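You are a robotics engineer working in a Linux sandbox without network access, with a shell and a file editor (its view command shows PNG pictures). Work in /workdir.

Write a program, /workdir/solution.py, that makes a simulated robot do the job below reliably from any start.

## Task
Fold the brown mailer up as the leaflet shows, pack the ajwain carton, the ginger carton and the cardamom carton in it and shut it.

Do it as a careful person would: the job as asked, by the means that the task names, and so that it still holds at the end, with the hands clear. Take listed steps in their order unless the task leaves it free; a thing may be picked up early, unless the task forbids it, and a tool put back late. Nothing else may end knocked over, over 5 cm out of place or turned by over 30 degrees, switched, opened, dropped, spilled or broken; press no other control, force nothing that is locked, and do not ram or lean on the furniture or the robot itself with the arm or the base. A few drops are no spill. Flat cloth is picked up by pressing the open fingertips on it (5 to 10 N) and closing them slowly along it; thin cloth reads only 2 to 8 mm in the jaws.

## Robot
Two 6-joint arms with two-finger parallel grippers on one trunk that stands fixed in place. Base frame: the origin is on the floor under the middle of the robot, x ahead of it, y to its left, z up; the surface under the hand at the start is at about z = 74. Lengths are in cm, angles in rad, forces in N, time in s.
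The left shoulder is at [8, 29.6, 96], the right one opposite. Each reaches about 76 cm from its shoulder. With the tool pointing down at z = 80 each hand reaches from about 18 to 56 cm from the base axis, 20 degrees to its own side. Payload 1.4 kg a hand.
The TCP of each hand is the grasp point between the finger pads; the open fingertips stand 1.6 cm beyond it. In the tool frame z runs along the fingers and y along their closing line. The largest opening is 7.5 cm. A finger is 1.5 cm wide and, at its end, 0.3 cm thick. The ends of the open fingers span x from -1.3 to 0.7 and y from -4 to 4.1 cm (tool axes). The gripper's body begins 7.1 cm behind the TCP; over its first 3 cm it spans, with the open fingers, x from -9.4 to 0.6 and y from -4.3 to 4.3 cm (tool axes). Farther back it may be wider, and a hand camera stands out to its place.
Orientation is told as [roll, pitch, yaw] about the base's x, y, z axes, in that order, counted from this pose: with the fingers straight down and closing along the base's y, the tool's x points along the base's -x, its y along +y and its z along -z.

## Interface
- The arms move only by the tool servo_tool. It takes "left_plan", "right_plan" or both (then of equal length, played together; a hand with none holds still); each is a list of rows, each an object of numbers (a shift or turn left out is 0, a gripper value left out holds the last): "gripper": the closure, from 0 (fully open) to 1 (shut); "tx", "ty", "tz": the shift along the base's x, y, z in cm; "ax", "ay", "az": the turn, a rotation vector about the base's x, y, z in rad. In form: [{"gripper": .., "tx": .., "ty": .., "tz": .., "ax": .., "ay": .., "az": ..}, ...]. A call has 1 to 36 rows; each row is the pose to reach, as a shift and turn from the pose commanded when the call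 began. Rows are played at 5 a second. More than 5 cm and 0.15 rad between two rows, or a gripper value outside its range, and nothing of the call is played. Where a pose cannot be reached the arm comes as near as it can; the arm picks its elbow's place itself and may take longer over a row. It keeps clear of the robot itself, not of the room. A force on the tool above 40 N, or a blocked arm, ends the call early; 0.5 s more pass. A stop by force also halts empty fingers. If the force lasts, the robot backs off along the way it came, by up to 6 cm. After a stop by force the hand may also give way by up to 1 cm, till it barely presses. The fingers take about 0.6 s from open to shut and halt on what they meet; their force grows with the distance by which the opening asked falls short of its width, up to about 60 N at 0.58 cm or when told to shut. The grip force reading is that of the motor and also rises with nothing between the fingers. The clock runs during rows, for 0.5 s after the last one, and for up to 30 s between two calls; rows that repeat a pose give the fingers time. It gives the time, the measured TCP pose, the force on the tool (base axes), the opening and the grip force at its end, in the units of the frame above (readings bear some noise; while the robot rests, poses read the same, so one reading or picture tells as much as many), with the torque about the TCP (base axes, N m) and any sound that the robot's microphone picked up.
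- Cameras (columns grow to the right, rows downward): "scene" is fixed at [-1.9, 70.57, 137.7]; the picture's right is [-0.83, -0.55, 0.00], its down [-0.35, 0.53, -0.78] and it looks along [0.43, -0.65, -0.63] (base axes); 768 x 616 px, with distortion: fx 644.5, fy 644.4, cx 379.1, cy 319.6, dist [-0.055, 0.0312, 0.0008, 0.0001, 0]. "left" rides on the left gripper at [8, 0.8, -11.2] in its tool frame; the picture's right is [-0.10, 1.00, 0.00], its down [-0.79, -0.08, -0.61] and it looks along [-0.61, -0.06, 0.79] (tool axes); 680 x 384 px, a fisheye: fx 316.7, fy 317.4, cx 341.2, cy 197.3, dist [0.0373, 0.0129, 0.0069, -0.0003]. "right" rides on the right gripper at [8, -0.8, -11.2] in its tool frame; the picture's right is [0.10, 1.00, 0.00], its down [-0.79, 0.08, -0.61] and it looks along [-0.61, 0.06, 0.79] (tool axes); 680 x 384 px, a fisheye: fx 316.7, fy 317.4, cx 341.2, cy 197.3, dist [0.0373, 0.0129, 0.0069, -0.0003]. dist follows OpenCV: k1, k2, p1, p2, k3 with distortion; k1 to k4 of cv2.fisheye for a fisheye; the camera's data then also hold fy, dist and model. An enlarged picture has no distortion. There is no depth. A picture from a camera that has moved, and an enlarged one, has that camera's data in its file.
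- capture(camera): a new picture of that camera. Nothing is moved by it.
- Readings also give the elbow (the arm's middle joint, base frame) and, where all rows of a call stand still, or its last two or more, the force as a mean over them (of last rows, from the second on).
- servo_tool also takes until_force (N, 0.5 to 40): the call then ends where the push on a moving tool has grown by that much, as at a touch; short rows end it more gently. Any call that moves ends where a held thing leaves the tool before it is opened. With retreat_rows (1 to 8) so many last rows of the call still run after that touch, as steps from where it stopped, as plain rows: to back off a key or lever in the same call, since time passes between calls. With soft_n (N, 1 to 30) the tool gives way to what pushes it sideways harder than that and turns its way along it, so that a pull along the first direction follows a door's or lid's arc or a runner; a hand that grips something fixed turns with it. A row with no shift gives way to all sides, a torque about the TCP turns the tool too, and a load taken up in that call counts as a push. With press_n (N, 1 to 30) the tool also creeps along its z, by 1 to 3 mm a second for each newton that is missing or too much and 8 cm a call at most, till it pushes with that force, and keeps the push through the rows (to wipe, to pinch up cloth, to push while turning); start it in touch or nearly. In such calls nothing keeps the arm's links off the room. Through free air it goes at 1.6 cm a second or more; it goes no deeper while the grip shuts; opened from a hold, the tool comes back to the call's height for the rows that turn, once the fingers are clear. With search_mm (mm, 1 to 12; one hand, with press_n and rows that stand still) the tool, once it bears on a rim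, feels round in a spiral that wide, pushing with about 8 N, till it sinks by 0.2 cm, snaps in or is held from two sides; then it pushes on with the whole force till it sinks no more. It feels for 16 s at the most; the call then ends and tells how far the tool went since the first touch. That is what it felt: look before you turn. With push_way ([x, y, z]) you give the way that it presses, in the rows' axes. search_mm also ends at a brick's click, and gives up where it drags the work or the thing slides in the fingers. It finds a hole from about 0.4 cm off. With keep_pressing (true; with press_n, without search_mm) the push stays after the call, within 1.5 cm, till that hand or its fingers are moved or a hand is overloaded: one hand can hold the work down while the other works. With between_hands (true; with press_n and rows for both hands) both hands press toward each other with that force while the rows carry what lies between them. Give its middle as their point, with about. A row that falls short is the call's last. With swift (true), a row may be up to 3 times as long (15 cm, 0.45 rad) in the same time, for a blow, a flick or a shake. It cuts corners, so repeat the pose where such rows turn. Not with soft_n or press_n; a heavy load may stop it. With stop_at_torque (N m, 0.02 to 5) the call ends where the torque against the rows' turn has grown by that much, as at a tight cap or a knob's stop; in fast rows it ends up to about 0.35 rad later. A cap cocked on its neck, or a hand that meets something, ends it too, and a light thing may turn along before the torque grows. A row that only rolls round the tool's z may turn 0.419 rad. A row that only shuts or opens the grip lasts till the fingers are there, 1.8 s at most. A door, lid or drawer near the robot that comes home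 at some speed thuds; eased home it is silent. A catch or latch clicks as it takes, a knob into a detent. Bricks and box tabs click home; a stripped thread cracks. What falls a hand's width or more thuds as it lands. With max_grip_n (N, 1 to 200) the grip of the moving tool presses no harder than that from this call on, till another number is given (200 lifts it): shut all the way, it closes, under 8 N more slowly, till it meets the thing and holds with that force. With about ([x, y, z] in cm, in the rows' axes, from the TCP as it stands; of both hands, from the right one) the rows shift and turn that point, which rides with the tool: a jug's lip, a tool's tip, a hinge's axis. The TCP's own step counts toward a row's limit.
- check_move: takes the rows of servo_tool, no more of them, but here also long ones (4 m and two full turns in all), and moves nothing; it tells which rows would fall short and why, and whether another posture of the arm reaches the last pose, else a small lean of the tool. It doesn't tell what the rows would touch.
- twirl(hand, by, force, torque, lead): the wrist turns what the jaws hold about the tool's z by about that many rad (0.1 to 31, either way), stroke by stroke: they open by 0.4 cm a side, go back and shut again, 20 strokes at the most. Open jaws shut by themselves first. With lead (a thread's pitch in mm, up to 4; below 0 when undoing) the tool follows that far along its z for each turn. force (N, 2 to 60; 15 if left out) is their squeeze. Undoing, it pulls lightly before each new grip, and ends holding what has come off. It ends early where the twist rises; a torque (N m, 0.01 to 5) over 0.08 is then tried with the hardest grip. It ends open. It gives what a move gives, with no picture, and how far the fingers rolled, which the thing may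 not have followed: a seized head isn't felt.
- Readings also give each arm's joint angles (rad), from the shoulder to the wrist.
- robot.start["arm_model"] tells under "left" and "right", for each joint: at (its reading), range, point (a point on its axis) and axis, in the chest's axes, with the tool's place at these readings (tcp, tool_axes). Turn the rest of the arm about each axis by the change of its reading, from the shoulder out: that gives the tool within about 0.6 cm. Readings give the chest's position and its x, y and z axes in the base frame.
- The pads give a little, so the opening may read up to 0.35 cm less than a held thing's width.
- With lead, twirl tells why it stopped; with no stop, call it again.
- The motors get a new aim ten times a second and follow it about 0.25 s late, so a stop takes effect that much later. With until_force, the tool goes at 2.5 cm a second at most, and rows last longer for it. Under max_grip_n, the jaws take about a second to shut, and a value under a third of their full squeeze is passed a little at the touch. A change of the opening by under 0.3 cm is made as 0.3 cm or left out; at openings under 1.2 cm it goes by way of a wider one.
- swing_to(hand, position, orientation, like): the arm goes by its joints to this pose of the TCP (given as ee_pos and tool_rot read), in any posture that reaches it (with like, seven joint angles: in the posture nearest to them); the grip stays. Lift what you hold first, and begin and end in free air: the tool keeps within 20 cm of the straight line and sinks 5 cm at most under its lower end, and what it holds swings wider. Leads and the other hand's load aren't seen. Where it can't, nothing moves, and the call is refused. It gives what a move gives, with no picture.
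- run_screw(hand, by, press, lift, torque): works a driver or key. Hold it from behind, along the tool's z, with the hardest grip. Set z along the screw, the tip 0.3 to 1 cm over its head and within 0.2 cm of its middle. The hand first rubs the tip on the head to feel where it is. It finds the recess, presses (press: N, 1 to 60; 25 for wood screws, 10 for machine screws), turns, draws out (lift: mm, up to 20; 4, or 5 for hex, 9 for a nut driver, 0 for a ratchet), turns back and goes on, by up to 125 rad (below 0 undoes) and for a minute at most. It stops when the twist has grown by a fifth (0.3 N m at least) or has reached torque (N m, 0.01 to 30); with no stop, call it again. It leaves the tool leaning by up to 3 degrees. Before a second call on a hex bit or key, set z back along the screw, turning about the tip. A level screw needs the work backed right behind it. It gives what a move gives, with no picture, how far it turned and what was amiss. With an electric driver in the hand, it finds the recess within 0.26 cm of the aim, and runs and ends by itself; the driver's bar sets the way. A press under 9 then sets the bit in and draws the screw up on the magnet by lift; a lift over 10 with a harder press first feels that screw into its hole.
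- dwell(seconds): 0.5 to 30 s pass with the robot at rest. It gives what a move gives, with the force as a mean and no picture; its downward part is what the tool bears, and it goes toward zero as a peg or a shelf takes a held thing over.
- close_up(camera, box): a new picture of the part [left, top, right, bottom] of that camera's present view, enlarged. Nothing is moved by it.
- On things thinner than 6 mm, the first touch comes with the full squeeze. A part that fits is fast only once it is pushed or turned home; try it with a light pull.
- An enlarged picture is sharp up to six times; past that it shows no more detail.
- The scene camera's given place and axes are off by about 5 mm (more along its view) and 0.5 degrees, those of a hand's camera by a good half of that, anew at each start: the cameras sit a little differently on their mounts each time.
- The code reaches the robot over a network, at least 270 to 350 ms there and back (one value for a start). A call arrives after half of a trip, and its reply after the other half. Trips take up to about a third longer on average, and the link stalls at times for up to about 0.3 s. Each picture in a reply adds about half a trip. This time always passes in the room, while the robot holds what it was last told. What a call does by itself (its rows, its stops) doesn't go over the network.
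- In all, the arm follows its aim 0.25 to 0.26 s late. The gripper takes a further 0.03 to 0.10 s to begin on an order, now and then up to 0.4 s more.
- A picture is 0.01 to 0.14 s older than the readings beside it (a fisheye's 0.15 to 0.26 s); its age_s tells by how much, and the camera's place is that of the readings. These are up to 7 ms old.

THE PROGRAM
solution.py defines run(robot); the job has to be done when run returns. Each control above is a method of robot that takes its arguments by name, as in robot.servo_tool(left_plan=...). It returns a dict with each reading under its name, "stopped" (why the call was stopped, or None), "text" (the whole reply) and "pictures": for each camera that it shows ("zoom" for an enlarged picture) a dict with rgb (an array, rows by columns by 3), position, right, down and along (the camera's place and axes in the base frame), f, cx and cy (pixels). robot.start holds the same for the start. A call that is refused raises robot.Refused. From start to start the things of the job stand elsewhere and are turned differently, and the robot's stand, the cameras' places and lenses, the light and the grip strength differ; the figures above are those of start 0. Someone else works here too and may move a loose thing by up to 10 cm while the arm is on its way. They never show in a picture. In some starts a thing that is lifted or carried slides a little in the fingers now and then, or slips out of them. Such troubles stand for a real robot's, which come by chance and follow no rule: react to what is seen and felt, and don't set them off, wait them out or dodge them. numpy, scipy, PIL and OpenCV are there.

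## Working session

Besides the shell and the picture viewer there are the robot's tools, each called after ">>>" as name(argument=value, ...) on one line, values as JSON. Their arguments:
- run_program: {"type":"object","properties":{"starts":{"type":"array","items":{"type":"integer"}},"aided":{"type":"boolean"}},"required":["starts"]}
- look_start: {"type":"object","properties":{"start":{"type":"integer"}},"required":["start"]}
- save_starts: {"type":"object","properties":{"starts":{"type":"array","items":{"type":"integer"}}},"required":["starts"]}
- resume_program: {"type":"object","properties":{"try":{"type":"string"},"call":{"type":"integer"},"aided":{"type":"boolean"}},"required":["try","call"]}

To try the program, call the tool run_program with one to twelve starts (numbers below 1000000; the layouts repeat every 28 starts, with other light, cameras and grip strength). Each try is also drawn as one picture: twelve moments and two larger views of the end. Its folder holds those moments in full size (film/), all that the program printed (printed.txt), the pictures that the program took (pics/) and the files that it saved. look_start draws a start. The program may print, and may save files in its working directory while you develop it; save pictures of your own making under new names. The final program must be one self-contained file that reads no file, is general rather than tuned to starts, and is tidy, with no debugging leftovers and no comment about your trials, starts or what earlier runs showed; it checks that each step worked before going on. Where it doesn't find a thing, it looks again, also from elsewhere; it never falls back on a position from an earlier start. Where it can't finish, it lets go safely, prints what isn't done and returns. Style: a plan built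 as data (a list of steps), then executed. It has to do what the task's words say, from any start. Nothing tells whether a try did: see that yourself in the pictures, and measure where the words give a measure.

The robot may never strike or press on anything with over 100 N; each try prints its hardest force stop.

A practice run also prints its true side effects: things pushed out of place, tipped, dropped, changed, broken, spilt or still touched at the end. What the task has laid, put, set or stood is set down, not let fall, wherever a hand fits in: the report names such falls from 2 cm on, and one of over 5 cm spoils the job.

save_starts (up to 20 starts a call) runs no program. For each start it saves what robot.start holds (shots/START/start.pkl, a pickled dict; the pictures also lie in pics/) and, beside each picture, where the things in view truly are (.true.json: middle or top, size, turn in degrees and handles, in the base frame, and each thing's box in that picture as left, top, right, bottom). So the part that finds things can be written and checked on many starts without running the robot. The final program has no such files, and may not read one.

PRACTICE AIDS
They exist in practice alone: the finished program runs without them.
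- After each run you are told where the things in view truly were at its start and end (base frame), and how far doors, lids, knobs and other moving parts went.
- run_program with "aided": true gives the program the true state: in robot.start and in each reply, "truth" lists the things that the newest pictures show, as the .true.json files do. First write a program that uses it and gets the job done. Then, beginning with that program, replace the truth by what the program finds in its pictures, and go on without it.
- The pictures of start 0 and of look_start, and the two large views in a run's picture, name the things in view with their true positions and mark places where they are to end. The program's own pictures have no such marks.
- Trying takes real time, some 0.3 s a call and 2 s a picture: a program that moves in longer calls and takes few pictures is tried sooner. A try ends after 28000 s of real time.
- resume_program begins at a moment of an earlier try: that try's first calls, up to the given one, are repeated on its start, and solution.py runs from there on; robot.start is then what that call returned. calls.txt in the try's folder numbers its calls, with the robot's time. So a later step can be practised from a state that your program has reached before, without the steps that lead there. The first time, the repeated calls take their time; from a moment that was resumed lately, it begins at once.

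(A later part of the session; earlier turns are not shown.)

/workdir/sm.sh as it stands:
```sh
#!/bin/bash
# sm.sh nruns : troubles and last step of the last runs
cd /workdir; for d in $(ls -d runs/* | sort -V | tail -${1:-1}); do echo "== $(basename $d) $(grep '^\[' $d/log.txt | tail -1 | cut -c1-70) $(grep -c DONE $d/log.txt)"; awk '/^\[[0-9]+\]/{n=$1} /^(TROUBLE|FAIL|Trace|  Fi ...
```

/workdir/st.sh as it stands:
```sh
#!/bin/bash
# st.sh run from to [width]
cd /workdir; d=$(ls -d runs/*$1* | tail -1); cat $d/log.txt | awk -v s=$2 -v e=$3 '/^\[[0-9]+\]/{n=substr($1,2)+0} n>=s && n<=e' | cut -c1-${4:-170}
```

>>> run_program(starts=[0,12,21,5], aided=true)

```text
start 0: the program ran to its end; ended at 1302 s after 622 calls; force stops 0; side effects: none; picture: runs/098_start0/film.png
truly, at the start (base frame, cm): brown mailer middle [43.7, 1.6, 74.1], turned -68.0 degrees; ajwain carton middle [25.9, 29.6, 74.8], turned 24.0 degrees; brown mailer inside top [44.1, 1.7, 74.3], turned -68.0 degrees; ginger carton middle [31.0, 40.2, 74.8], turned -130.0 degrees; cardamom carton middle [35.0, -31.8, 74.8], turned 28.0 degrees; brown mailer left inner wall middle [35.6, 21.4, 74.1], turned to 0.0 degrees (shut 90.0, open 0.0); brown mailer left wall top middle [37.1, 17.8, 74.1], turned to 0.0 degrees (shut 90.0, open 0.0); brown mailer left outer wall middle [38.6, 14.1, 74.1], turned to -0.0 degrees (shut 90.0, open 0.0); brown mailer left front ear middle [30.7, 9.2, 74.1], turned to -0.0 degrees (shut 90.0, open 0.0); brown mailer left back ear middle [47.6, 16.2, 74.1], turned to 0.0 degrees (shut 90.0, open 0.0); brown mailer left lid wing middle [56.4, 19.1, 74.1], turned to 0.0 degrees (shut 90.0, open 0.0); brown mailer front wall middle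 [35.2, -1.9, 74.1], turned to 0.0 degrees (shut 90.0, open 0.0); brown mailer right front ear middle [39.8, -13.0, 74.1], turned to -0.0 degrees (shut 90.0, open 0.0); brown mailer back wall middle [52.4, 5.1, 74.1], turned to -0.0 degrees (shut 90.0, open 0.0); brown mailer right inner wall middle [51.9, -18.2, 74.1], turned to 0.0 degrees (shut 90.0, open 0.0); brown mailer right wall top middle [50.4, -14.6, 74.1], turned to 0.0 degrees (shut 90.0, open 0.0)
truly, at the end (base frame, cm): brown mailer middle [41.1, -0.1, 74.1], turned -91.0 degrees; ajwain carton middle [42.0, -5.4, 75.1], turned 4.0 degrees; brown mailer inside top [41.5, -0.1, 74.3], turned -91.0 degrees; cardamom carton middle [41.8, 0.0, 75.1], turned -1.0 degrees; brown mailer left lid wing middle [40.7, 8.5, 82.5], turned to 91.0 degrees (shut 90.0, open 0.0); brown mailer left wall top middle [41.2, 9.4, 81.4], turned to 93.5 degrees (shut 90.0, open 0.0); brown mailer right wall top middle [41.0, -9.6, 81.4], turned to 90.9 degrees (shut 90.0, open 0.0); brown mailer right lid wing middle [40.5, -8.7, 82.5], turned to 92.2 degrees (shut 90.0, open 0.0); brown mailer left outer wall middle [41.2, 9.7, 77.8], turned to 89.7 degrees (shut 90.0, open 0.0); brown mailer right outer wall middle [41.0, -10.0, 77.8], turned to 89.6 degrees (shut 90.0, open 0.0); brown mailer left inner wall middle [41.2, 9.0, 77.8], turned to 85.9 degrees (shut 90.0, open 0.0); brown mailer left front ear middle [38.1, 9.4, 77.6], turned to 89.5 degrees (shut 90.0, open 0.0); brown mailer lid middle [42.2, -0.1, 84.7], turned to 52.1 degrees (shut 90.0, open 0.0); brown mailer tuck flap middle [34.8, 0.0, 86.6], turned to 62.2 degrees (shut 90.0, open 0.0); brown mailer back wall middle [46.7, -0.2, 77.8], turned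 to 91.0 degrees (shut 90.0, open 0.0); brown mailer front wall middle [35.5, -0.1, 77.8], turned to 90.6 degrees (shut 90.0, open 0.0)
truly, parts that move: brown mailer left inner wall turns from 90 (shut) to 0 (open) degrees: 0 at the start, 0 to 109.7 on the way, 85.9 at the end; brown mailer left wall top turns from 90 (shut) to 0 (open) degrees: 0 at the start, 0 to 99.3 on the way, 93.5 at the end; brown mailer left outer wall turns from 90 (shut) to 0 (open) degrees: -0 at the start, -0 to 90.3 on the way, 89.7 at the end; brown mailer left front ear turns from 90 (shut) to 0 (open) degrees: -0 at the start, -40.8 to 155.5 on the way, 89.5 at the end; brown mailer left back ear turns from 90 (shut) to 0 (open) degrees: 0 at the start, -69.9 to 153.1 on the way, 89.5 at the end; brown mailer left lid wing turns from 90 (shut) to 0 (open) degrees: 0 at the start, -5.9 to 156 on the way, 91 at the end; brown mailer front wall turns from 90 (shut) to 0 (open) degrees: 0 at the start, 0 to 150.3 on the way, 90.6 at the end; brown mailer right front ear turns from 90 (shut) to 0 (open) degrees: -0 at the start, -40.8 to 158.6 on the way, 89.5 at the end

start 12: the program ran to its end; ended at 1223 s after 534 calls; force stops 0; side effects: none; picture: runs/098_start12/film.png
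truly, at the start (base frame, cm): brown mailer middle [35.5, -16.6, 74.1], turned -45.0 degrees; ajwain carton middle [37.2, 27.9, 74.8], turned 44.0 degrees; brown mailer inside top [35.8, -16.3, 74.3], turned -45.0 degrees; ginger carton middle [51.1, 22.9, 74.8], turned -146.0 degrees; cardamom carton middle [37.5, -42.8, 74.8], turned 104.0 degrees; brown mailer front wall middle [28.9, -23.1, 74.1], turned to 0.0 degrees (shut 90.0, open 0.0); brown mailer right front ear middle [37.5, -31.6, 74.1], turned to -0.0 degrees (shut 90.0, open 0.0); brown mailer right outer wall middle [45.0, -26.2, 74.1], turned to -0.0 degrees (shut 90.0, open 0.0); brown mailer left front ear middle [20.5, -14.5, 74.1], turned to -0.0 degrees (shut 90.0, open 0.0); brown mailer back wall middle [42.1, -10.0, 74.1], turned to -0.0 degrees (shut 90.0, open 0.0); brown mailer left inner wall middle [20.4, -1.4, 74.1], turned to 0.0 degrees (shut 90.0, open 0.0); brown mailer left back ear middle [33.5, -1.6, 74.1], turned to 0.0 degrees (shut 90.0, open 0.0); brown mailer right wall top middle [47.8, -29.0, 74.1], turned to 0.0 degrees (shut 90.0, open 0.0); brown mailer left outer wall middle [26.0, -7.0, 74.1], turned to -0.0 degrees (shut 90.0, open 0.0); brown mailer left wall top middle [23.2, -4.2, 74.1], turned to 0.0 degrees (shut 90.0, open 0.0); brown mailer right back ear middle [50.5, -18.7, 74.1], turned to 0.0 degrees (shut 90.0, open 0.0)
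truly, at the end (base frame, cm): brown mailer middle [41.4, -0.7, 74.1], turned -92.0 degrees; brown mailer right wall top middle [41.1, -10.2, 81.4], turned to 90.6 degrees (shut 90.0, open 0.0); brown mailer left wall top middle [41.8, 8.8, 81.4], turned to 90.5 degrees (shut 90.0, open 0.0); brown mailer right front ear middle [37.9, -10.1, 77.7], turned to 89.5 degrees (shut 90.0, open 0.0); brown mailer right outer wall middle [41.1, -10.5, 77.8], turned to 89.6 degrees (shut 90.0, open 0.0); brown mailer left front ear middle [38.6, 8.9, 77.7], turned to 89.5 degrees (shut 90.0, open 0.0); brown mailer right inner wall middle [41.1, -9.8, 77.8], turned to 88.8 degrees (shut 90.0, open 0.0); brown mailer right lid wing middle [41.3, -9.3, 78.5], turned to 91.9 degrees (shut 90.0, open 0.0); brown mailer left outer wall middle [41.8, 9.2, 77.8], turned to 89.6 degrees (shut 90.0, open 0.0); brown mailer left inner wall middle [41.8, 8.4, 77.9], turned to 89.0 degrees (shut 90.0, open 0.0); brown mailer left lid wing middle [42.0, 7.9, 78.5], turned to 92.4 degrees (shut 90.0, open 0.0); brown mailer lid middle [41.5, -0.7, 81.2], turned to 91.3 degrees (shut 90.0, open 0.0); brown mailer front wall middle [35.8, -0.5, 77.8], turned to 89.3 degrees (shut 90.0, open 0.0); brown mailer tuck flap middle [36.1, -0.5, 77.7], turned to 88.3 degrees (shut 90.0, open 0.0); brown mailer back wall middle [47.0, -0.9, 77.8], turned to 91.0 degrees (shut 90.0, open 0.0)
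truly, parts that move: brown mailer front wall turns from 90 (shut) to 0 (open) degrees: 0 at the start, 0 to 149.7 on the way, 89.3 at the end; brown mailer right front ear turns from 90 (shut) to 0 (open) degrees: -0 at the start, -38.7 to 155.2 on the way, 89.5 at the end; brown mailer right outer wall turns from 90 (shut) to 0 (open) degrees: -0 at the start, -0 to 90.3 on the way, 89.6 at the end; brown mailer left front ear turns from 90 (shut) to 0 (open) degrees: -0 at the start, -38.7 to 150 on the way, 89.5 at the end; brown mailer back wall turns from 90 (shut) to 0 (open) degrees: -0 at the start, -0 to 147.9 on the way, 91 at the end; brown mailer left inner wall turns from 90 (shut) to 0 (open) degrees: 0 at the start, 0 to 109.9 on the way, 89 at the end; brown mailer left back ear turns from 90 (shut) to 0 (open) degrees: 0 at the start, -30.6 to 155.8 on the way, 89.5 at the end; brown mailer right wall top turns from 90 (shut) to 0 (open) degrees: 0 at the start, 0 to 99.3 on the way, 90.6 at the end

start 21: the program ran to its end; ended at 1204 s after 563 calls; force stops 0; side effects: none; picture: runs/098_start21/film.png
truly, at the start (base frame, cm): brown mailer middle [44.2, -9.6, 74.1], turned -24.0 degrees; ajwain carton middle [23.2, 13.3, 74.8], turned 24.0 degrees; brown mailer inside top [44.4, -9.2, 74.3], turned -24.0 degrees; ginger carton middle [25.4, 33.5, 74.8], turned -61.0 degrees; cardamom carton middle [22.4, -41.4, 74.8], turned -121.0 degrees; brown mailer front wall middle [40.4, -18.0, 74.1], turned to 0.0 degrees (shut 90.0, open 0.0); brown mailer left inner wall middle [24.7, -0.8, 74.1], turned to 0.0 degrees (shut 90.0, open 0.0); brown mailer left wall top middle [28.2, -2.4, 74.1], turned to 0.0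 degrees (shut 90.0, open 0.0); brown mailer left front ear middle [29.5, -13.0, 74.1], turned to -0.0 degrees (shut 90.0, open 0.0); brown mailer left outer wall middle [31.9, -4.1, 74.1], turned to -0.0 degrees (shut 90.0, open 0.0); brown mailer left back ear middle [37.0, 3.7, 74.1], turned to 0.0 degrees (shut 90.0, open 0.0); brown mailer left lid wing middle [41.3, 11.9, 74.1], turned to 0.0 degrees (shut 90.0, open 0.0); brown mailer right front ear middle [51.4, -22.8, 74.1], turned to -0.0 degrees (shut 90.0, open 0.0); brown mailer back wall middle [48.0, -1.1, 74.1], turned to -0.0 degrees (shut 90.0, open 0.0); brown mailer right outer wall middle [56.5, -15.1, 74.1], turned to -0.0 degrees (shut 90.0, open 0.0); brown mailer right wall top middle [60.2, -16.7, 74.1], turned to 0.0 degrees (shut 90.0, open 0.0)
truly, at the end (base frame, cm): brown mailer left outer wall middle [38.8, 8.4, 77.8], turned to 89.6 degrees (shut 90.0, open 0.0); brown mailer left lid wing middle [38.4, 7.1, 80.0], turned to 92.4 degrees (shut 90.0, open 0.0); brown mailer left wall top middle [38.8, 8.1, 81.5], turned to 89.9 degrees (shut 90.0, open 0.0); brown mailer front wall middle [33.2, -1.5, 77.8], turned to 89.6 degrees (shut 90.0, open 0.0); brown mailer tuck flap middle [33.6, -1.5, 80.5], turned to 100.7 degrees (shut 90.0, open 0.0); brown mailer lid middle [39.0, -1.4, 82.6], turned to 76.7 degrees (shut 90.0, open 0.0); brown mailer right wall top middle [38.9, -11.0, 81.4], turned to 91.2 degrees (shut 90.0, open 0.0); brown mailer back wall middle [44.4, -1.4, 77.8], turned to 91.0 degrees (shut 90.0, open 0.0); brown mailer right lid wing middle [38.5, -10.1, 80.0], turned to 91.1 degrees (shut 90.0, open 0.0); brown mailer right outer wall middle [38.9, -11.3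, 77.8], turned to 89.6 degrees (shut 90.0, open 0.0); brown mailer right inner wall middle [38.9, -10.6, 77.8], turned to 88.3 degrees (shut 90.0, open 0.0); leaflet middle [78.6, -15.0, 87.3], turned -94.0 degrees
truly, parts that move: brown mailer front wall turns from 90 (shut) to 0 (open) degrees: 0 at the start, 0 to 149.8 on the way, 89.6 at the end; brown mailer left inner wall turns from 90 (shut) to 0 (open) degrees: 0 at the start, 0 to 110.4 on the way, 89.5 at the end; brown mailer left wall top turns from 90 (shut) to 0 (open) degrees: 0 at the start, 0 to 99.6 on the way, 89.9 at the end; brown mailer left front ear turns from 90 (shut) to 0 (open) degrees: -0 at the start, -39 to 151.8 on the way, 89.5 at the end; brown mailer left outer wall turns from 90 (shut) to 0 (open) degrees: -0 at the start, -0 to 90.3 on the way, 89.6 at the end; brown mailer left back ear turns from 90 (shut) to 0 (open) degrees: 0 at the start, -64.9 to 150.9 on the way, 89.5 at the end; brown mailer left lid wing turns from 90 (shut) to 0 (open) degrees: 0 at the start, -1.7 to 155 on the way, 92.4 at the end; brown mailer right front ear turns from 90 (shut) to 0 (open) degrees: -0 at the start, -39 to 155.9 on the way, 89.5 at the end

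start 5: the program ran to its end; ended at 1248 s after 583 calls; force stops 0; side effects: none; picture: runs/098_start5/film.png
truly, at the start (base frame, cm): brown mailer middle [40.6, 1.7, 74.1], turned -111.0 degrees; ajwain carton middle [35.4, 27.9, 74.8], turned 58.0 degrees; brown mailer inside top [41.0, 1.6, 74.3], turned -111.0 degrees; ginger carton middle [48.4, 36.1, 74.8], turned 94.0 degrees; cardamom carton middle [43.6, -29.1, 74.8], turned -123.0 degrees; brown mailer left front ear middle [36.5, 16.2, 74.1], turned to -0.0 degrees (shut 90.0, open 0.0); brown mailer left wall top middle [47.0, 18.0, 74.1], turned to 0.0 degrees (shut 90.0, open 0.0); brown mailer left outer wall middle [45.5, 14.3, 74.1], turned to -0.0 degrees (shut 90.0, open 0.0); brown mailer left inner wall middle [48.4, 21.6, 74.1], turned to 0.0 degrees (shut 90.0, open 0.0); brown mailer front wall middle [32.0, 5.1, 74.1], turned to -0.0 degrees (shut 90.0, open 0.0); brown mailer left back ear middle [53.5, 9.6, 74.1], turned to 0.0 degrees (shut 90.0, open 0.0); brown mailer right inner wall middle [32.8, -18.2, 74.1], turned to 0.0 degrees (shut 90.0, open 0.0); brown mailer right front ear middle [27.7, -6.2, 74.1], turned to -0.0 degrees (shut 90.0, open 0.0); brown mailer back wall middle [49.3, -1.7, 74.1], turned to -0.0 degrees (shut 90.0, open 0.0); brown mailer right wall top middle [34.3, -14.6, 74.1], turned to 0.0 degrees (shut 90.0, open 0.0); brown mailer right outer wall middle [35.7, -10.9, 74.1], turned to -0.0 degrees (shut 90.0, open 0.0)
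truly, at the end (base frame, cm): brown mailer left wall top middle [40.4, 9.9, 81.4], turned to 91.6 degrees (shut 90.0, open 0.0); brown mailer right wall top middle [40.1, -9.2, 81.5], turned to 90.2 degrees (shut 90.0, open 0.0); brown mailer left front ear middle [37.3, 9.9, 77.7], turned to 89.6 degrees (shut 90.0, open 0.0); brown mailer left outer wall middle [40.4, 10.2, 77.8], turned to 89.6 degrees (shut 90.0, open 0.0); brown mailer right outer wall middle [40.1, -9.5, 77.8], turned to 89.6 degrees (shut 90.0, open 0.0); brown mailer left inner wall middle [40.4, 9.5, 77.8], turned to 87.9 degrees (shut 90.0, open 0.0); brown mailer left lid wing middle [40.6, 8.9, 78.5], turned to 91.8 degrees (shut 90.0, open 0.0); brown mailer right inner wall middle [40.1, -8.8, 77.9], turned to 89.2 degrees (shut 90.0, open 0.0); brown mailer lid middle [40.3, 0.3, 81.2], turned to 91.3 degrees (shut 90.0, open 0.0); brown mailer front wall middle [34.6, 0.4, 77.8], turned to 89.3 degrees (shut 90.0, open 0.0); brown mailer back wall middle [45.9, 0.2, 77.8], turned to 91.0 degrees (shut 90.0, open 0.0)
truly, parts that move: brown mailer left front ear turns from 90 (shut) to 0 (open) degrees: -0 at the start, -46.6 to 155.4 on the way, 89.6 at the end; brown mailer left wall top turns from 90 (shut) to 0 (open) degrees: 0 at the start, 0 to 99.5 on the way, 91.6 at the end; brown mailer left outer wall turns from 90 (shut) to 0 (open) degrees: -0 at the start, -0 to 90.3 on the way, 89.6 at the end; brown mailer left inner wall turns from 90 (shut) to 0 (open) degrees: 0 at the start, 0 to 110.5 on the way, 87.9 at the end; brown mailer front wall turns from 90 (shut) to 0 (open) degrees: -0 at the start, -0 to 151.8 on the way, 89.3 at the end; brown mailer left back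 ear turns from 90 (shut) to 0 (open) degrees: 0 at the start, -69 to 154 on the way, 89.5 at the end; brown mailer right inner wall turns from 90 (shut) to 0 (open) degrees: 0 at the start, 0 to 110.9 on the way, 89.2 at the end; brown mailer right front ear turns from 90 (shut) to 0 (open) degrees: -0 at the start, -46.6 to 157.5 on the way, 89.5 at the end
```

```bash
cd /workdir && ./sm.sh 4; for r in 098_start0 098_start21; do echo "=== $r"; ./st.sh $r 21 26 175 | grep -v TEXT | grep -v "saw \|in jaws" | head -48; done
```

```text
== 098_start0 [26] shut the lid call 551 t=1165 0
  [1] TROUBLE the jaws missed the ajwain carton
  [26] TROUBLE the lid stands at 54 degrees
  [26] TROUBLE the lid stands at 54 degrees
== 098_start5 [26] shut the lid call 555 t=1186 1
  [1] TROUBLE the ajwain carton is not in the jaws
== 098_start12 [26] shut the lid call 506 t=1160 1
== 098_start21 [26] shut the lid call 510 t=1103 0
  [26] TROUBLE the finger missed the top of the side wall
  [26] TROUBLE the lid stands at 79 degrees
  [26] TROUBLE the finger missed the top of the side wall
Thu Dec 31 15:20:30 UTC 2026
=== 098_start0
[21] make room for the third carton call 468 t=964
  parted M-0.2,0.0 y0 ajw(5.3,1.0,1.1,5) gin(-5.6,0.8,1.1,-6) |r -0.1,0.3,0.9 P-0,-0,-0
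  look22 41.3,-0.1,-91 leak2.9 err 0.0,-0.1,-0.3 Lid:-14/-18 rbe:85/90
  end M-0.1,0 y0
[22] pack the cardamom carton call 477 t=986
  packed cardamom []
  squeezed 4.41 |r 45.9,-2.7,0.5 P-0,0,-1
  put car(0,0.5,1.1,0 tilt1) |r 0.1,-0.6,0.8 P0,-0,-0
  look23 41.3,-0.1,-91 leak2.2 err 0.1,-0.1,-0.4 Lid:-14/-18 rbe:85/90
  packed cardamom [array([-0.3,  0.4,  0. ]), array([0.4, 0.4, 0. ])]
  end M-0.1,-0.1 y0 ajw(5.4,1.0,1.1,5) car(-0.1,0.5,1.1,0)
[23] fold the left lid wing call 499 t=1022
  squeezed 0.25 M-0.1,-0.2 y0 ajw(5.4,1.0,1.2,5) gin(-5.6,0.9,1.2,-6) car(-0.1,0.6,1.1,0) |l -19.9,1.4,14.9 e-0.2,-0.1,-0.4 P1,1,-0 |r 3.9,-6.0,5.0 P1,-0,3
  creased 2.38 M0.4,-0.2 y-2 F=91 Lid=-16 lw=156 ajw(5.4,1.1,1.2,6) gin(-5.6,0.8,1.2,-5) car(-0.1,0.6,1.1,1) |l -4.4,5.2,13.7 e-0.2,-0.1,-0.6 P0,-1,-0 |r 4.2,-6.0,5.0 P-0,0,0
  look24 41.0,-0.8,-92 leak3.1 err -0.1,-0.2,-0.5 rbe:85/90
  end M-0.2,0.1 y1 Lid=-13 lw=92 ajw(5.3,1.0,1.1,5) gin(-5.6,0.9,1.1,-6) car(-0.1,0.6,1.1,0)
[24] fold the right lid wing call 514 t=1070
  squeezed 0.27 M-0.2,0 y1 ajw(5.3,1.1,1.2,5) gin(-5.6,0.9,1.2,-6) |l -4.0,-5.8,5.2 P-0,-0,1 |r 19.6,1.2,14.9 e-0.1,-0.3,-0.4 P1,-0,1
  creased 2.28 M-0.5,0.1 y2 Lid=-14 rw=154 ajw(5.3,0.9,1.1,5) gin(-5.6,0.9,1.1,-6) |r 4.6,5.3,13.8 e0.4,0.0,-0.5 P-1,-0,-0
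  look25 40.7,-0.2,-92 leak4.9 err -0.4,0.1,-0.8 lw:96/92 rbe:85/90 rw:99/92
  end M0.1,0.4 y1 Lid=-12 rw=92 ajw(5.3,1.0,1.1,5)
[25] fold the tuck flap call 530 t=1119
  squeezed 0.27 M0,0.2 y1 ajw(5.4,1.1,1.2,5) gin(-5.6,0.9,1.2,-6) car(-0.1,0.7,1.1,0) |l -4.0,-5.6,5.3 P0,0,-1
  squeezed 0.21 M0.1,0.2 y1 Tk=10 ajw(5.3,1.0,1.2,5) gin(-5.7,0.9,1.2,-6) car(-0.1,0.6,1.1,0) |r 5.9,8.7,23.1 P1,-0,0
  folded M0,0.2 y1 B=88 Lid=-18 Tk=102 ajw(5.3,1.1,1.2,5) gin(-5.6,0.9,1.2,-6) car(-0.1,0.7,1.1,0) |r 5.8,4.9,18.6 e-0.2,-0.9,0.4 P-1,2,-4
  look26 41.3,-0.1,-91 leak2.5 err 0.3,-0.1,-0.6 rbe:85/90
  end M-0.1,-0.3 y1 B=89 Lid=-12 Tk=56 ajw(5.3,1.0,1.1,5) gin(-5.6,0.9,1.1,-6) car(-0.1,0.6,1.1,0)
[26] shut the lid call 551 t=1165
  pinned lt=93 ajw(5.3,1.0,1.2,5) |l -9.4,-3.6,7.8 P-0,-0,-19
   Lid=-11 |r 0,4.4,22.1 P0,-0,-0
   B=90 Lid=-1 Tk=65 |r 0.1,1.3,21.1 P0,-0,-1
   Lid=7 Tk=91 |r -0.1,-0.6,18.1 P1,0,-2
   Lid=9 Tk=112 |r 0.4,-1.5,15.5 e0.4,-0.6,-0.7 P-0,1,-3
   Lid=10 Tk=125 |r 0.2,-0.7,14.5 P-0,1,-3
   Lid=22 Tk=133 ajw(5.4,1.0,1.2,5) |l -9.3,-3.5,7.9 P-0,-1,-20 |r 0.2,2.8,14.0 e0.2,0.4,0.2 P-1,-2,-2
   Lid=36 |r 0.2,1.3,13.1 e0.2,0.3,0.4 P-2,0,-4
   Lid=50 |r 0.3,0.0,12.0 e0.3,0.2,0.5 P-1,-0,-2
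   Lid=56 Tk=126 ajw(5.4,1.0,1.1,5) |r 0.1,-0.2,11.3 e0.1,0.6,0.9 P-2,1,-5
   Tk=87 ajw(5.4,1.0,1.2,5) |r -0.1,0.3,11.0 e-0.1,1.1,0.9 P-0,-2,-3
   Lid=81 Tk=75 ajw(5.4,1.0,1.1,5) |r -0.3,-0.1,8.6 e-0.3,1.2,0.8 P0,-2,-2
   Lid=84 Tk=65 lw=91 |r -0.5,-0.4,8.2 e-0.5,0.9,0.5 P2,-2,-6
  look27 41.1,-0.1,-91 leak1.1 err 0.0,-0.1,-0.7 rbe:85/90
TROUBLE the lid stands at 54 degrees
  fail M-0.1,0 y1 Lid=53 ajw(5.4,0.9,1.1,5)
  look28 41.1,-0.1,-91 leak1.0 err 0.0,-0.1,-0.6 rbe:85/90 rw:88/92
  pinned lt=95 li=86 ajw(5.4,0.9,1.2,5) |l -9.4,-3.3,7.8 P-0,-0,-19
   |r -0.1,-8.2,11.6 P1,-0,1
   Tk=72 |r 0.2,1.3,20.7 e0.2,-0.1,-0.5 P0,-0,-0
=== 098_start21
[21] make room for the third carton call 423 t=898
  parted M-0.1,0.3 y-0 ajw(5.4,0.7,1.1,5) gin(-5.5,-0.5,1.1,-2) |r -0.2,0.4,1.2 P-0,-0,0
  look21 40.0,-0.7,-90 leak3.8 err -0.2,-0.2,0.1 lbe:81/90 rbe:86/90
  end M-0.2,0.2 y-0
[22] pack the cardamom carton call 433 t=920
  packed cardamom []
  squeezed 4.45 |r 41.3,-10.0,0.4 P0,-0,1
  put ajw(5.5,0.7,1.1,5) car(0.3,0.4,1.1,0) |r 0.1,-0.8,0.7 P-0,0,-2
  look22 40.0,-0.8,-90 leak3.5 err -0.2,-0.2,0.2 lbe:81/90 rbe:86/90
  packed cardamom [array([-0.2,  0.7,  0. ]), array([0.4, 0.6, 0. ])]
  end F=89 ajw(5.8,0.7,1.1,5) gin(-5.6,-0.5,1.1,-2)
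[23] fold the left lid wing call 457 t=957
  squeezed 0.27 ajw(5.8,0.7,1.2,5) gin(-5.6,-0.5,1.2,-2) |l -19.8,1.5,15.0 e0,-0.1,-0.4 P0,0,0 |r 4.1,-5.7,5.2 P0,-0,-0
  creased 2.18 M0.1,0.0 y-1 lw=155 ajw(5.9,0.8,1.2,5) gin(-5.5,-0.5,1.2,-2) |l -4.7,5.4,13.7 e-0.5,0.1,-0.6 P1,-1,-0 |r 4.3,-5.9,5.1 P-1,0,-1
  look23 39.8,-1.3,-91 leak5.3 err -0.2,-0.3,0.4 Lid:-14/-10 lbe:81/90 lw:97/92 rbe:86/90
  end M-0.3,0.2 y-0 Lid=-10 lw=92 ajw(5.8,0.8,1.1,6) gin(-5.6,-0.5,1.1,-2)
[24] fold the right lid wing call 473 t=1006
  squeezed 0.29 M-0.3,0.0 y1 ajw(5.8,0.7,1.1,5) car(0.2,0.4,1.1,0) |l -4.0,-5.8,5.2 P0,0,-0 |r 19.8,1.6,15.2 P-0,1,-0
  creased 2.34 M-0.5,-0.1 y1 F=91 Lid=-14 rw=153 ajw(5.8,0.8,1.1,6) gin(-5.5,-0.5,1.1,-2) car(0.3,0.5,1.1,0) |r 4.6,5.3,13.8 e0.4,0,-0.6 P-3,2,-1
  look24 39.3,-0.9,-90 leak7.4 err -0.5,-0.2,0.2 Lid:-14/-10 lbe:81/90 lw:101/92 rbe:86/90 rw:96/91
  end M-0.2,0.5 y-0 Lid=-10 rw=91 ajw(5.9,0.8,1.1,5) gin(-5.5,-0.4,1.1,-2)
[25] fold the tuck flap call 489 t=1055
  squeezed 0.27 M-0.2,0 y-0 ajw(5.9,0.9,1.2,6) gin(-5.5,-0.4,1.2,-2) |l -4.1,-5.8,5.1 P0,0,-0
  squeezed 0.26 M-0.1,0 y-0 Lid=-13 Tk=10 ajw(5.8,0.9,1.2,6) gin(-5.6,-0.4,1.2,-2) car(0.2,0.5,1.2,0) |r 6.1,8.8,22.8 e0.1,-0.1,-0.4 P-0,0,-0
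  folded M-0.2,0.1 y-0 tilt1 B=87 Lid=-17 Tk=103 ajw(5.8,0.9,1.2,6 tilt1) gin(-5.5,-0.5,1.2,-1 tilt1) car(0.3,0.5,1.2,1 tilt1) |r 5.9,5.2,18.6 e-0.1,-0.5,0.4 P-3,3,-4
  look25 39.4,-0.9,-90 leak4.1 err 0.1,-0.2,0.5 lbe:81/90 rbe:86/90
  end M-0.2,-0.1 y-0 B=89 Lid=-9 Tk=57 ajw(5.8,0.9,1.1,6) gin(-5.5,-0.5,1.1,-1) car(0.3,0.5,1.1,1)
[26] shut the lid call 510 t=1103
  pinned |l -13.9,-7.1,1.7 e-4.5,-3.5,-6.2 P0,-0,-1
TROUBLE the finger missed the top of the side wall
  fail
  look26 39.3,-0.9,-90 leak4.0 err 0,-0.2,0.4 lbe:81/90 rbe:86/90
  pinned M-0.2,0.0 y-0 ajw(5.8,0.9,1.2,6) |l -9.7,-3.5,7.5 e-0.3,0.1,-0.4 P-0,-1,-18
   Lid=-8 |r 0.1,3.7,22.0 P-0,-0,-1
   B=91 Lid=-1 Tk=64 |r 0.1,1.6,21.0 P0,-1,-0
   Lid=9 Tk=88 |r 0.0,-0.5,18.1 P0,0,-2
   Lid=8 Tk=110 |r 0.3,-1.2,15.9 e0.3,-0.4,-0.2 P-1,1,-4
   Tk=126 |r 0.2,-0.4,14.5 P-1,1,-4
   Lid=20 Tk=133 gin(-5.5,-0.5,1.1,-2) |r 0.2,3.1,14.1 e0.2,0.7,0.3 P-1,-2,-3
   Lid=35 |r 0.2,1.5,13.3 e0.2,0.6,0.6 P-1,-1,-3
   Lid=50 |r 0.2,0.3,11.9 e0.2,0.4,0.5 P-0,-2,-1
   Lid=59 Tk=125 |r 0.1,0,11.0 e0.1,0.7,0.6 P-1,-1,-3
   F=90 Lid=56 Tk=108 ajw(5.8,0.8,1.2,6) |r -0.1,0.5,11.0 e-0.1,1.3,0.8 P-0,-2,-2
   Lid=76 Tk=101 |r -0.7,0.4,9.0 e-0.7,1.8,1.3 P1,-2,-2
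   Lid=79 Tk=99 ajw(5.8,0.9,1.1,6) |r -0.8,0.1,8.7 e-0.8,1.4,1.0 P2,-2,-7
  look27 39.2,-0.9,-90 leak1.6 err -0.1,-0.2,0.4 Tk:93/101 lbe:81/90 rbe:86/90 rw:87/91
TROUBLE the lid stands at 79 degrees
  fail M-0.2,0.1 y-0 Lid=77 Tk=101 ajw(5.9,0.9,1.1,6) gin(-5.5,-0.5,1.1,-1)
```

```bash
cd /workdir && for r in 098_start5 098_start12; do echo "=== $r"; ./st.sh $r 26 26 150 | grep -v TEXT | sed 's/ \(ajw\|gin\|car\)([^)]*)//g' | head -18; done; ./st.sh 098_start21 26 26 150 | tail -9| sed 's/ \(ajw\|gin\|car\)([^)]*)//g'; for r in 0 5 12 21; do echo $r; ./st.sh 098_start$r 17 22 150 | grep "pressed\|home\|put\|parted"| cut -c1-110; done; ./st.sh 098_start0 1 1 | head -12;  ./st.sh 098_start5 1 1 | head -14
```

```text
=== 098_start5
[26] shut the lid call 555 t=1186
  pinned |l -9.4,-3.6,7.8 P-0,-0,-19
   Lid=-10 |r 0.1,4.3,22.1 P-0,-0,0
   B=91 Lid=-2 lt=92 |r -0.1,1.5,21.1 P0,-0,-1
   Lid=10 |r -0.2,-0.6,18.1 P1,0,-2
   |r 0.3,-1.4,15.7 e0.3,-0.6,-0.5 P-0,1,-3
   Lid=13 |r 0.2,-0.9,14.3 P-1,1,-4
   M0.0,-0.3 y-1 Lid=21 |r 0.1,2.9,13.8 e0.1,0.4,0.0 P-0,-2,-1
   Lid=36 |r 0.1,1.4,13.1 e0.1,0.5,0.4 P-0,-2,-2
   Lid=50 |r 0.1,0.2,12.0 e0.1,0.4,0.5 P-0,-2,-2
   Lid=58 |r 0,-0.1,11.1 e0,0.6,0.7 P-2,0,-5
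   Lid=57 |r -0.1,0.4,11.0 e-0.1,1.2,0.8 P0,-2,-2
   F=90 Lid=83 rw=91 |r -0.4,-0.2,8.4 e-0.4,1.2,0.7 P1,-2,-1
   Lid=91 |r -0.2,-0.6,7.7 e-0.2,0.7,0 P2,-3,-5
  look28 39.9,0.3,-91 leak1.1 err 0.1,0,0.2 Lid:84/91 Tk:88/56 lbe:81/90 rbe:82/90
  end M0,-0.1 y-0 lt=92
DONE
=== 098_start12
[26] shut the lid call 506 t=1160
  pinned |l -9.5,-3.6,7.8 P0,-0,-19
   Lid=-6 |r 0,3.4,22.0 P0,-0,1
   B=91 Lid=-0 Tk=61 |r 0.1,1.5,21.0 P0,-0,-1
   Lid=8 Tk=84 |r 0,-0.6,18.2 P0,0,-2
   Lid=6 Tk=110 |r 0.3,-1.3,15.8 e0.3,-0.4,-0.4 P0,1,-2
   Lid=8 Tk=124 |r 0.0,-0.5,14.5 P-0,1,-3
   Lid=19 Tk=130 lo=90 |l -9.5,-3.6,7.7 P0,-0,-20 |r 0,3.0,14.3 e0,0.6,0.5 P-1,-2,-2
   Lid=34 |r 0,1.3,13.4 e0,0.4,0.7 P-2,1,-4
   Lid=50 Tk=131 |r 0,0.0,11.9 e0,0.1,0.5 P-3,3,-5
   Lid=58 Tk=122 |r 0,-0.3,11.1 e0,0.4,0.7 P-3,2,-7
   M0.1,-0.4 y-1 Lid=54 Tk=108 |r -0.3,0.3,11.1 e-0.3,1.2,1.0 P0,-2,-2
   Lid=74 Tk=102 |r -0.7,0.2,9.1 e-0.7,1.5,1.3 P1,-2,-2
   M0.2,-0.4 y-1 F=89 Lid=91 Tk=88 rw=92 |r -0.1,-1.1,7.4 P3,-3,-4
  look27 40.5,-0.4,-92 leak1.1 err 0.1,0.1,0.2 Lid:84/91 lw:89/92
  end M0.1,-0.1 y-0
DONE
   Lid=76 Tk=101 |r -0.7,0.4,9.0 e-0.7,1.8,1.3 P1,-2,-2
   Lid=79 Tk=99 |r -0.8,0.1,8.7 e-0.8,1.4,1.0 P2,-2,-7
  look27 39.2,-0.9,-90 leak1.6 err -0.1,-0.2,0.4 Tk:93/101 lbe:81/90 rbe:86/90 rw:87/91
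TROUBLE the lid stands at 79 degrees
  fail M-0.2,0.1 y-0 Lid=77 Tk=101
  look28 39.2,-0.9,-90 leak1.8 err -0.2,-0.2,0.5 Tk:93/101 lbe:81/90 lw:88/92 rbe:86/90 rw:86/91
  pinned M-0.2,0.2 y-0 |l -13.9,-7.0,1.7 e-4.5,-3.4,-6.2 P0,-0,-1
TROUBLE the finger missed the top of the side wall
  fail
0
  pressed 16 o89.9 t69.4 i109.3 F86.8 B86.5 22 10
  pressed 20 o90.1 t74.3 i105.9 F86.7 B86.5 23 10
  pressed 20 o89.6 t92.1 i88.3 F88.0 B88.0 22 11
  home o89.8 t92.1 i88.3 F88.0 B88.0
  pressed 16 o89.6 t70.7 i104.7 F87.5 B88.0 13 16
  pressed 20 o90.1 t73.2 i106.9 F87.3 B88.0 12 23
  pressed 20 o89.7 t92.0 i88.3 F89.1 B88.0 12 24
  home o90.3 t92.0 i88.3 F89.2 B88.0
  put ajw(3.2,0.8,1.5,-1 tilt8) |l 3.3,-0.9,1.1 P1,1,-2
  put ajw(3.4,0.8,1.2,-1) gin(-3.3,0.6,1.6,-1 tilt9) |l -3.6,-0.7,1.2 P-0,0,-1
  parted M-0.2,0.0 y0 ajw(5.3,1.0,1.1,5) gin(-5.6,0.8,1.1,-6) |r -0.1,0.3,0.9 P-0,-0,-0
  put car(0,0.5,1.1,0 tilt1) |r 0.1,-0.6,0.8 P0,-0,-0
5
  pressed 16 o89.9 t69.4 i109.3 F86.7 B85.8 19 12
  pressed 20 o90.0 t77.9 i102.4 F86.6 B85.8 23 12
  pressed 20 o89.6 t91.7 i87.8 F88.0 B87.9 23 12
  home o89.6 t91.7 i87.8 F88.0 B87.9
  pressed 16 o89.9 t69.4 i109.4 F86.9 B88.0 10 21
  pressed 20 o89.8 t76.4 i103.8 F87.4 B88.0 10 24
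  pressed 20 o89.7 t91.2 i89.1 F89.2 B88.0 10 24
  home o90.3 t91.2 i89.1 F89.2 B88.0
  put ajw(3.1,0.8,1.5,0 tilt8) |l 3.3,-0.9,1.0 P1,1,-2
  put gin(-3.5,0.5,1.6,0 tilt9) |l -3.7,-0.9,1.2 P-0,0,-1
  parted M-0.2,0 y-0 ajw(5.4,1.1,1.1,6) gin(-5.5,0.8,1.1,-5) |r -0.2,0.3,1.0 P0,-1,2
  put car(0.3,0.5,1.1,1) |r 0.1,-0.9,1.0 P-0,0,-1
12
  pressed 16 o89.9 t69.4 i109.4 F86.8 B85.3 20 8
  pressed 20 o90.0 t71.7 i108.4 F86.7 B85.2 23 8
  pressed 20 o89.6 t91.5 i88.7 F87.6 B87.5 23 8
  home o89.8 t91.6 i88.7 F87.9 B87.9
  pressed 16 o89.8 t69.7 i107.5 F86.8 B87.7 8 18
  pressed 20 o90.0 t71.4 i108.7 F87.2 B87.7 9 20
  pressed 20 o89.6 t91.5 i88.9 F88.8 B87.7 9 21
  home o89.7 t91.7 i88.7 F89.0 B87.7
  put M0.1,0.3 y-1 tilt1 ajw(3.5,0.7,1.6,1 tilt8) |l 3.8,-0.5,1.3 P-0,-0,-0
  put M0,0.0 y-0 tilt1 Lid=-9 ajw(3.6,0.7,1.2,1 tilt1) gin(-3.7,0.4,1.7,0 tilt9) |l -3.8,-0.8,1.1 P-0,-0,-0
  parted M0.1,0.0 y-1 ajw(5.5,1.0,1.1,5) gin(-5.5,0.4,1.1,-4) |r 0.2,0.2,0.7 P-0,-0,0
  put car(-0.1,0.6,1.1,1) |r 0.0,-0.7,0.8 P-0,0,-2
21
  pressed 16 o89.9 t69.4 i109.4 F86.6 B86.5 19 10
  pressed 20 o90.0 t71.3 i108.8 F86.5 B86.4 24 11
  pressed 20 o89.6 t91.1 i89.2 F87.7 B87.7 23 11
  home o90.3 t91.1 i89.2 F87.9 B87.9
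  pressed 16 o89.8 t69.7 i108.5 F87.3 B88.1 10 19
  pressed 20 o90.3 t74.5 i105.7 F87.4 B88.1 10 23
  pressed 20 o89.6 t92.0 i88.1 F89.1 B88.1 10 23
  home o90.3 t92.0 i88.1 F89.2 B88.1
  put ajw(3.4,0.4,1.5,0 tilt8) |l 3.5,-0.7,1.1 P0,0,-1
  put gin(-3.7,-0.6,1.5,-1 tilt9) |l -3.9,-0.9,0.9 P0,0,0
  parted M-0.1,0.3 y-0 ajw(5.4,0.7,1.1,5) gin(-5.5,-0.5,1.1,-2) |r -0.2,0.4,1.2 P-0,-0,0
  put ajw(5.5,0.7,1.1,5) car(0.3,0.4,1.1,0) |r 0.1,-0.8,0.7 P-0,0,-2
[1] set the ajwain carton aside call 37 t=52
   TEXT every row is in reach
  saw ajwain [24.7 30.3 24.2] err 0.0,0.6,-0
   TEXT every row is in reach
   TEXT every row is in reach
  saw ajwain [24.7 30.1 24.2] err 0.0,0.5,-0
   TEXT every row is in reach
   TEXT every row is in reach
  squeezed 4.05 |l -31.1,-7.2,1.5 e1.9,-0.5,2.1 P-2,-2,-21
TROUBLE the jaws missed the ajwain carton
  fail
  look1 42.7,1.7,-68 leak0.1 err 0.0,-0.1,-0.1
[1] set the ajwain carton aside call 37 t=53
   TEXT every row is in reach
  saw ajwain [34.5 27.8 58. ] err -0.5,-0.1,0
   TEXT every row is in reach
   TEXT every row is in reach
  saw ajwain [34.5 27.9 57.8] err -0.4,-0.1,-0
   TEXT every row is in reach
   TEXT every row is in reach
  squeezed 4.81 |l -21.3,-14.9,0.3 P0,-0,2
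TROUBLE the ajwain carton is not in the jaws
  fail |l -21.4,-14.6,2.5 P-0,-0,-0
  look1 40.2,1.8,-111 leak0.2 err 0.1,0.1,0.0
   TEXT every row is in reach
  saw ajwain [34.8 35.9 59.2] err -0.5,-0.3,0
```

```bash
cd /workdir && ls runs/098_start0/pics | tail -8; ls runs/098_start21/pics | tail -12; python3 - <<'EOF'
import cv2,glob,numpy as np
ims=[]
for r in ('098_start0','098_start21'):
    z=sorted(glob.glob(f'runs/{r}/pics/*zoom*.png'))
    ims+= [cv2.resize(cv2.imread(f),(480,384)) for f in z[-3:]]
ims+= [np.zeros_like(ims[0])]*(6-len(ims))
cv2.imwrite('tmp/a.jpg',np.vstack([np.hstack(ims[:3]),np.hstack(ims[3:6])]))
EOF
```

```text
676_right.json
676_right.png
678_left.json
678_left.png
679_right.json
679_right.png
680_zoom.json
680_zoom.png
612_zoom.json
612_zoom.png
616_left.json
616_left.png
617_right.json
617_right.png
619_left.json
619_left.png
620_right.json
620_right.png
623_zoom.json
623_zoom.png
```

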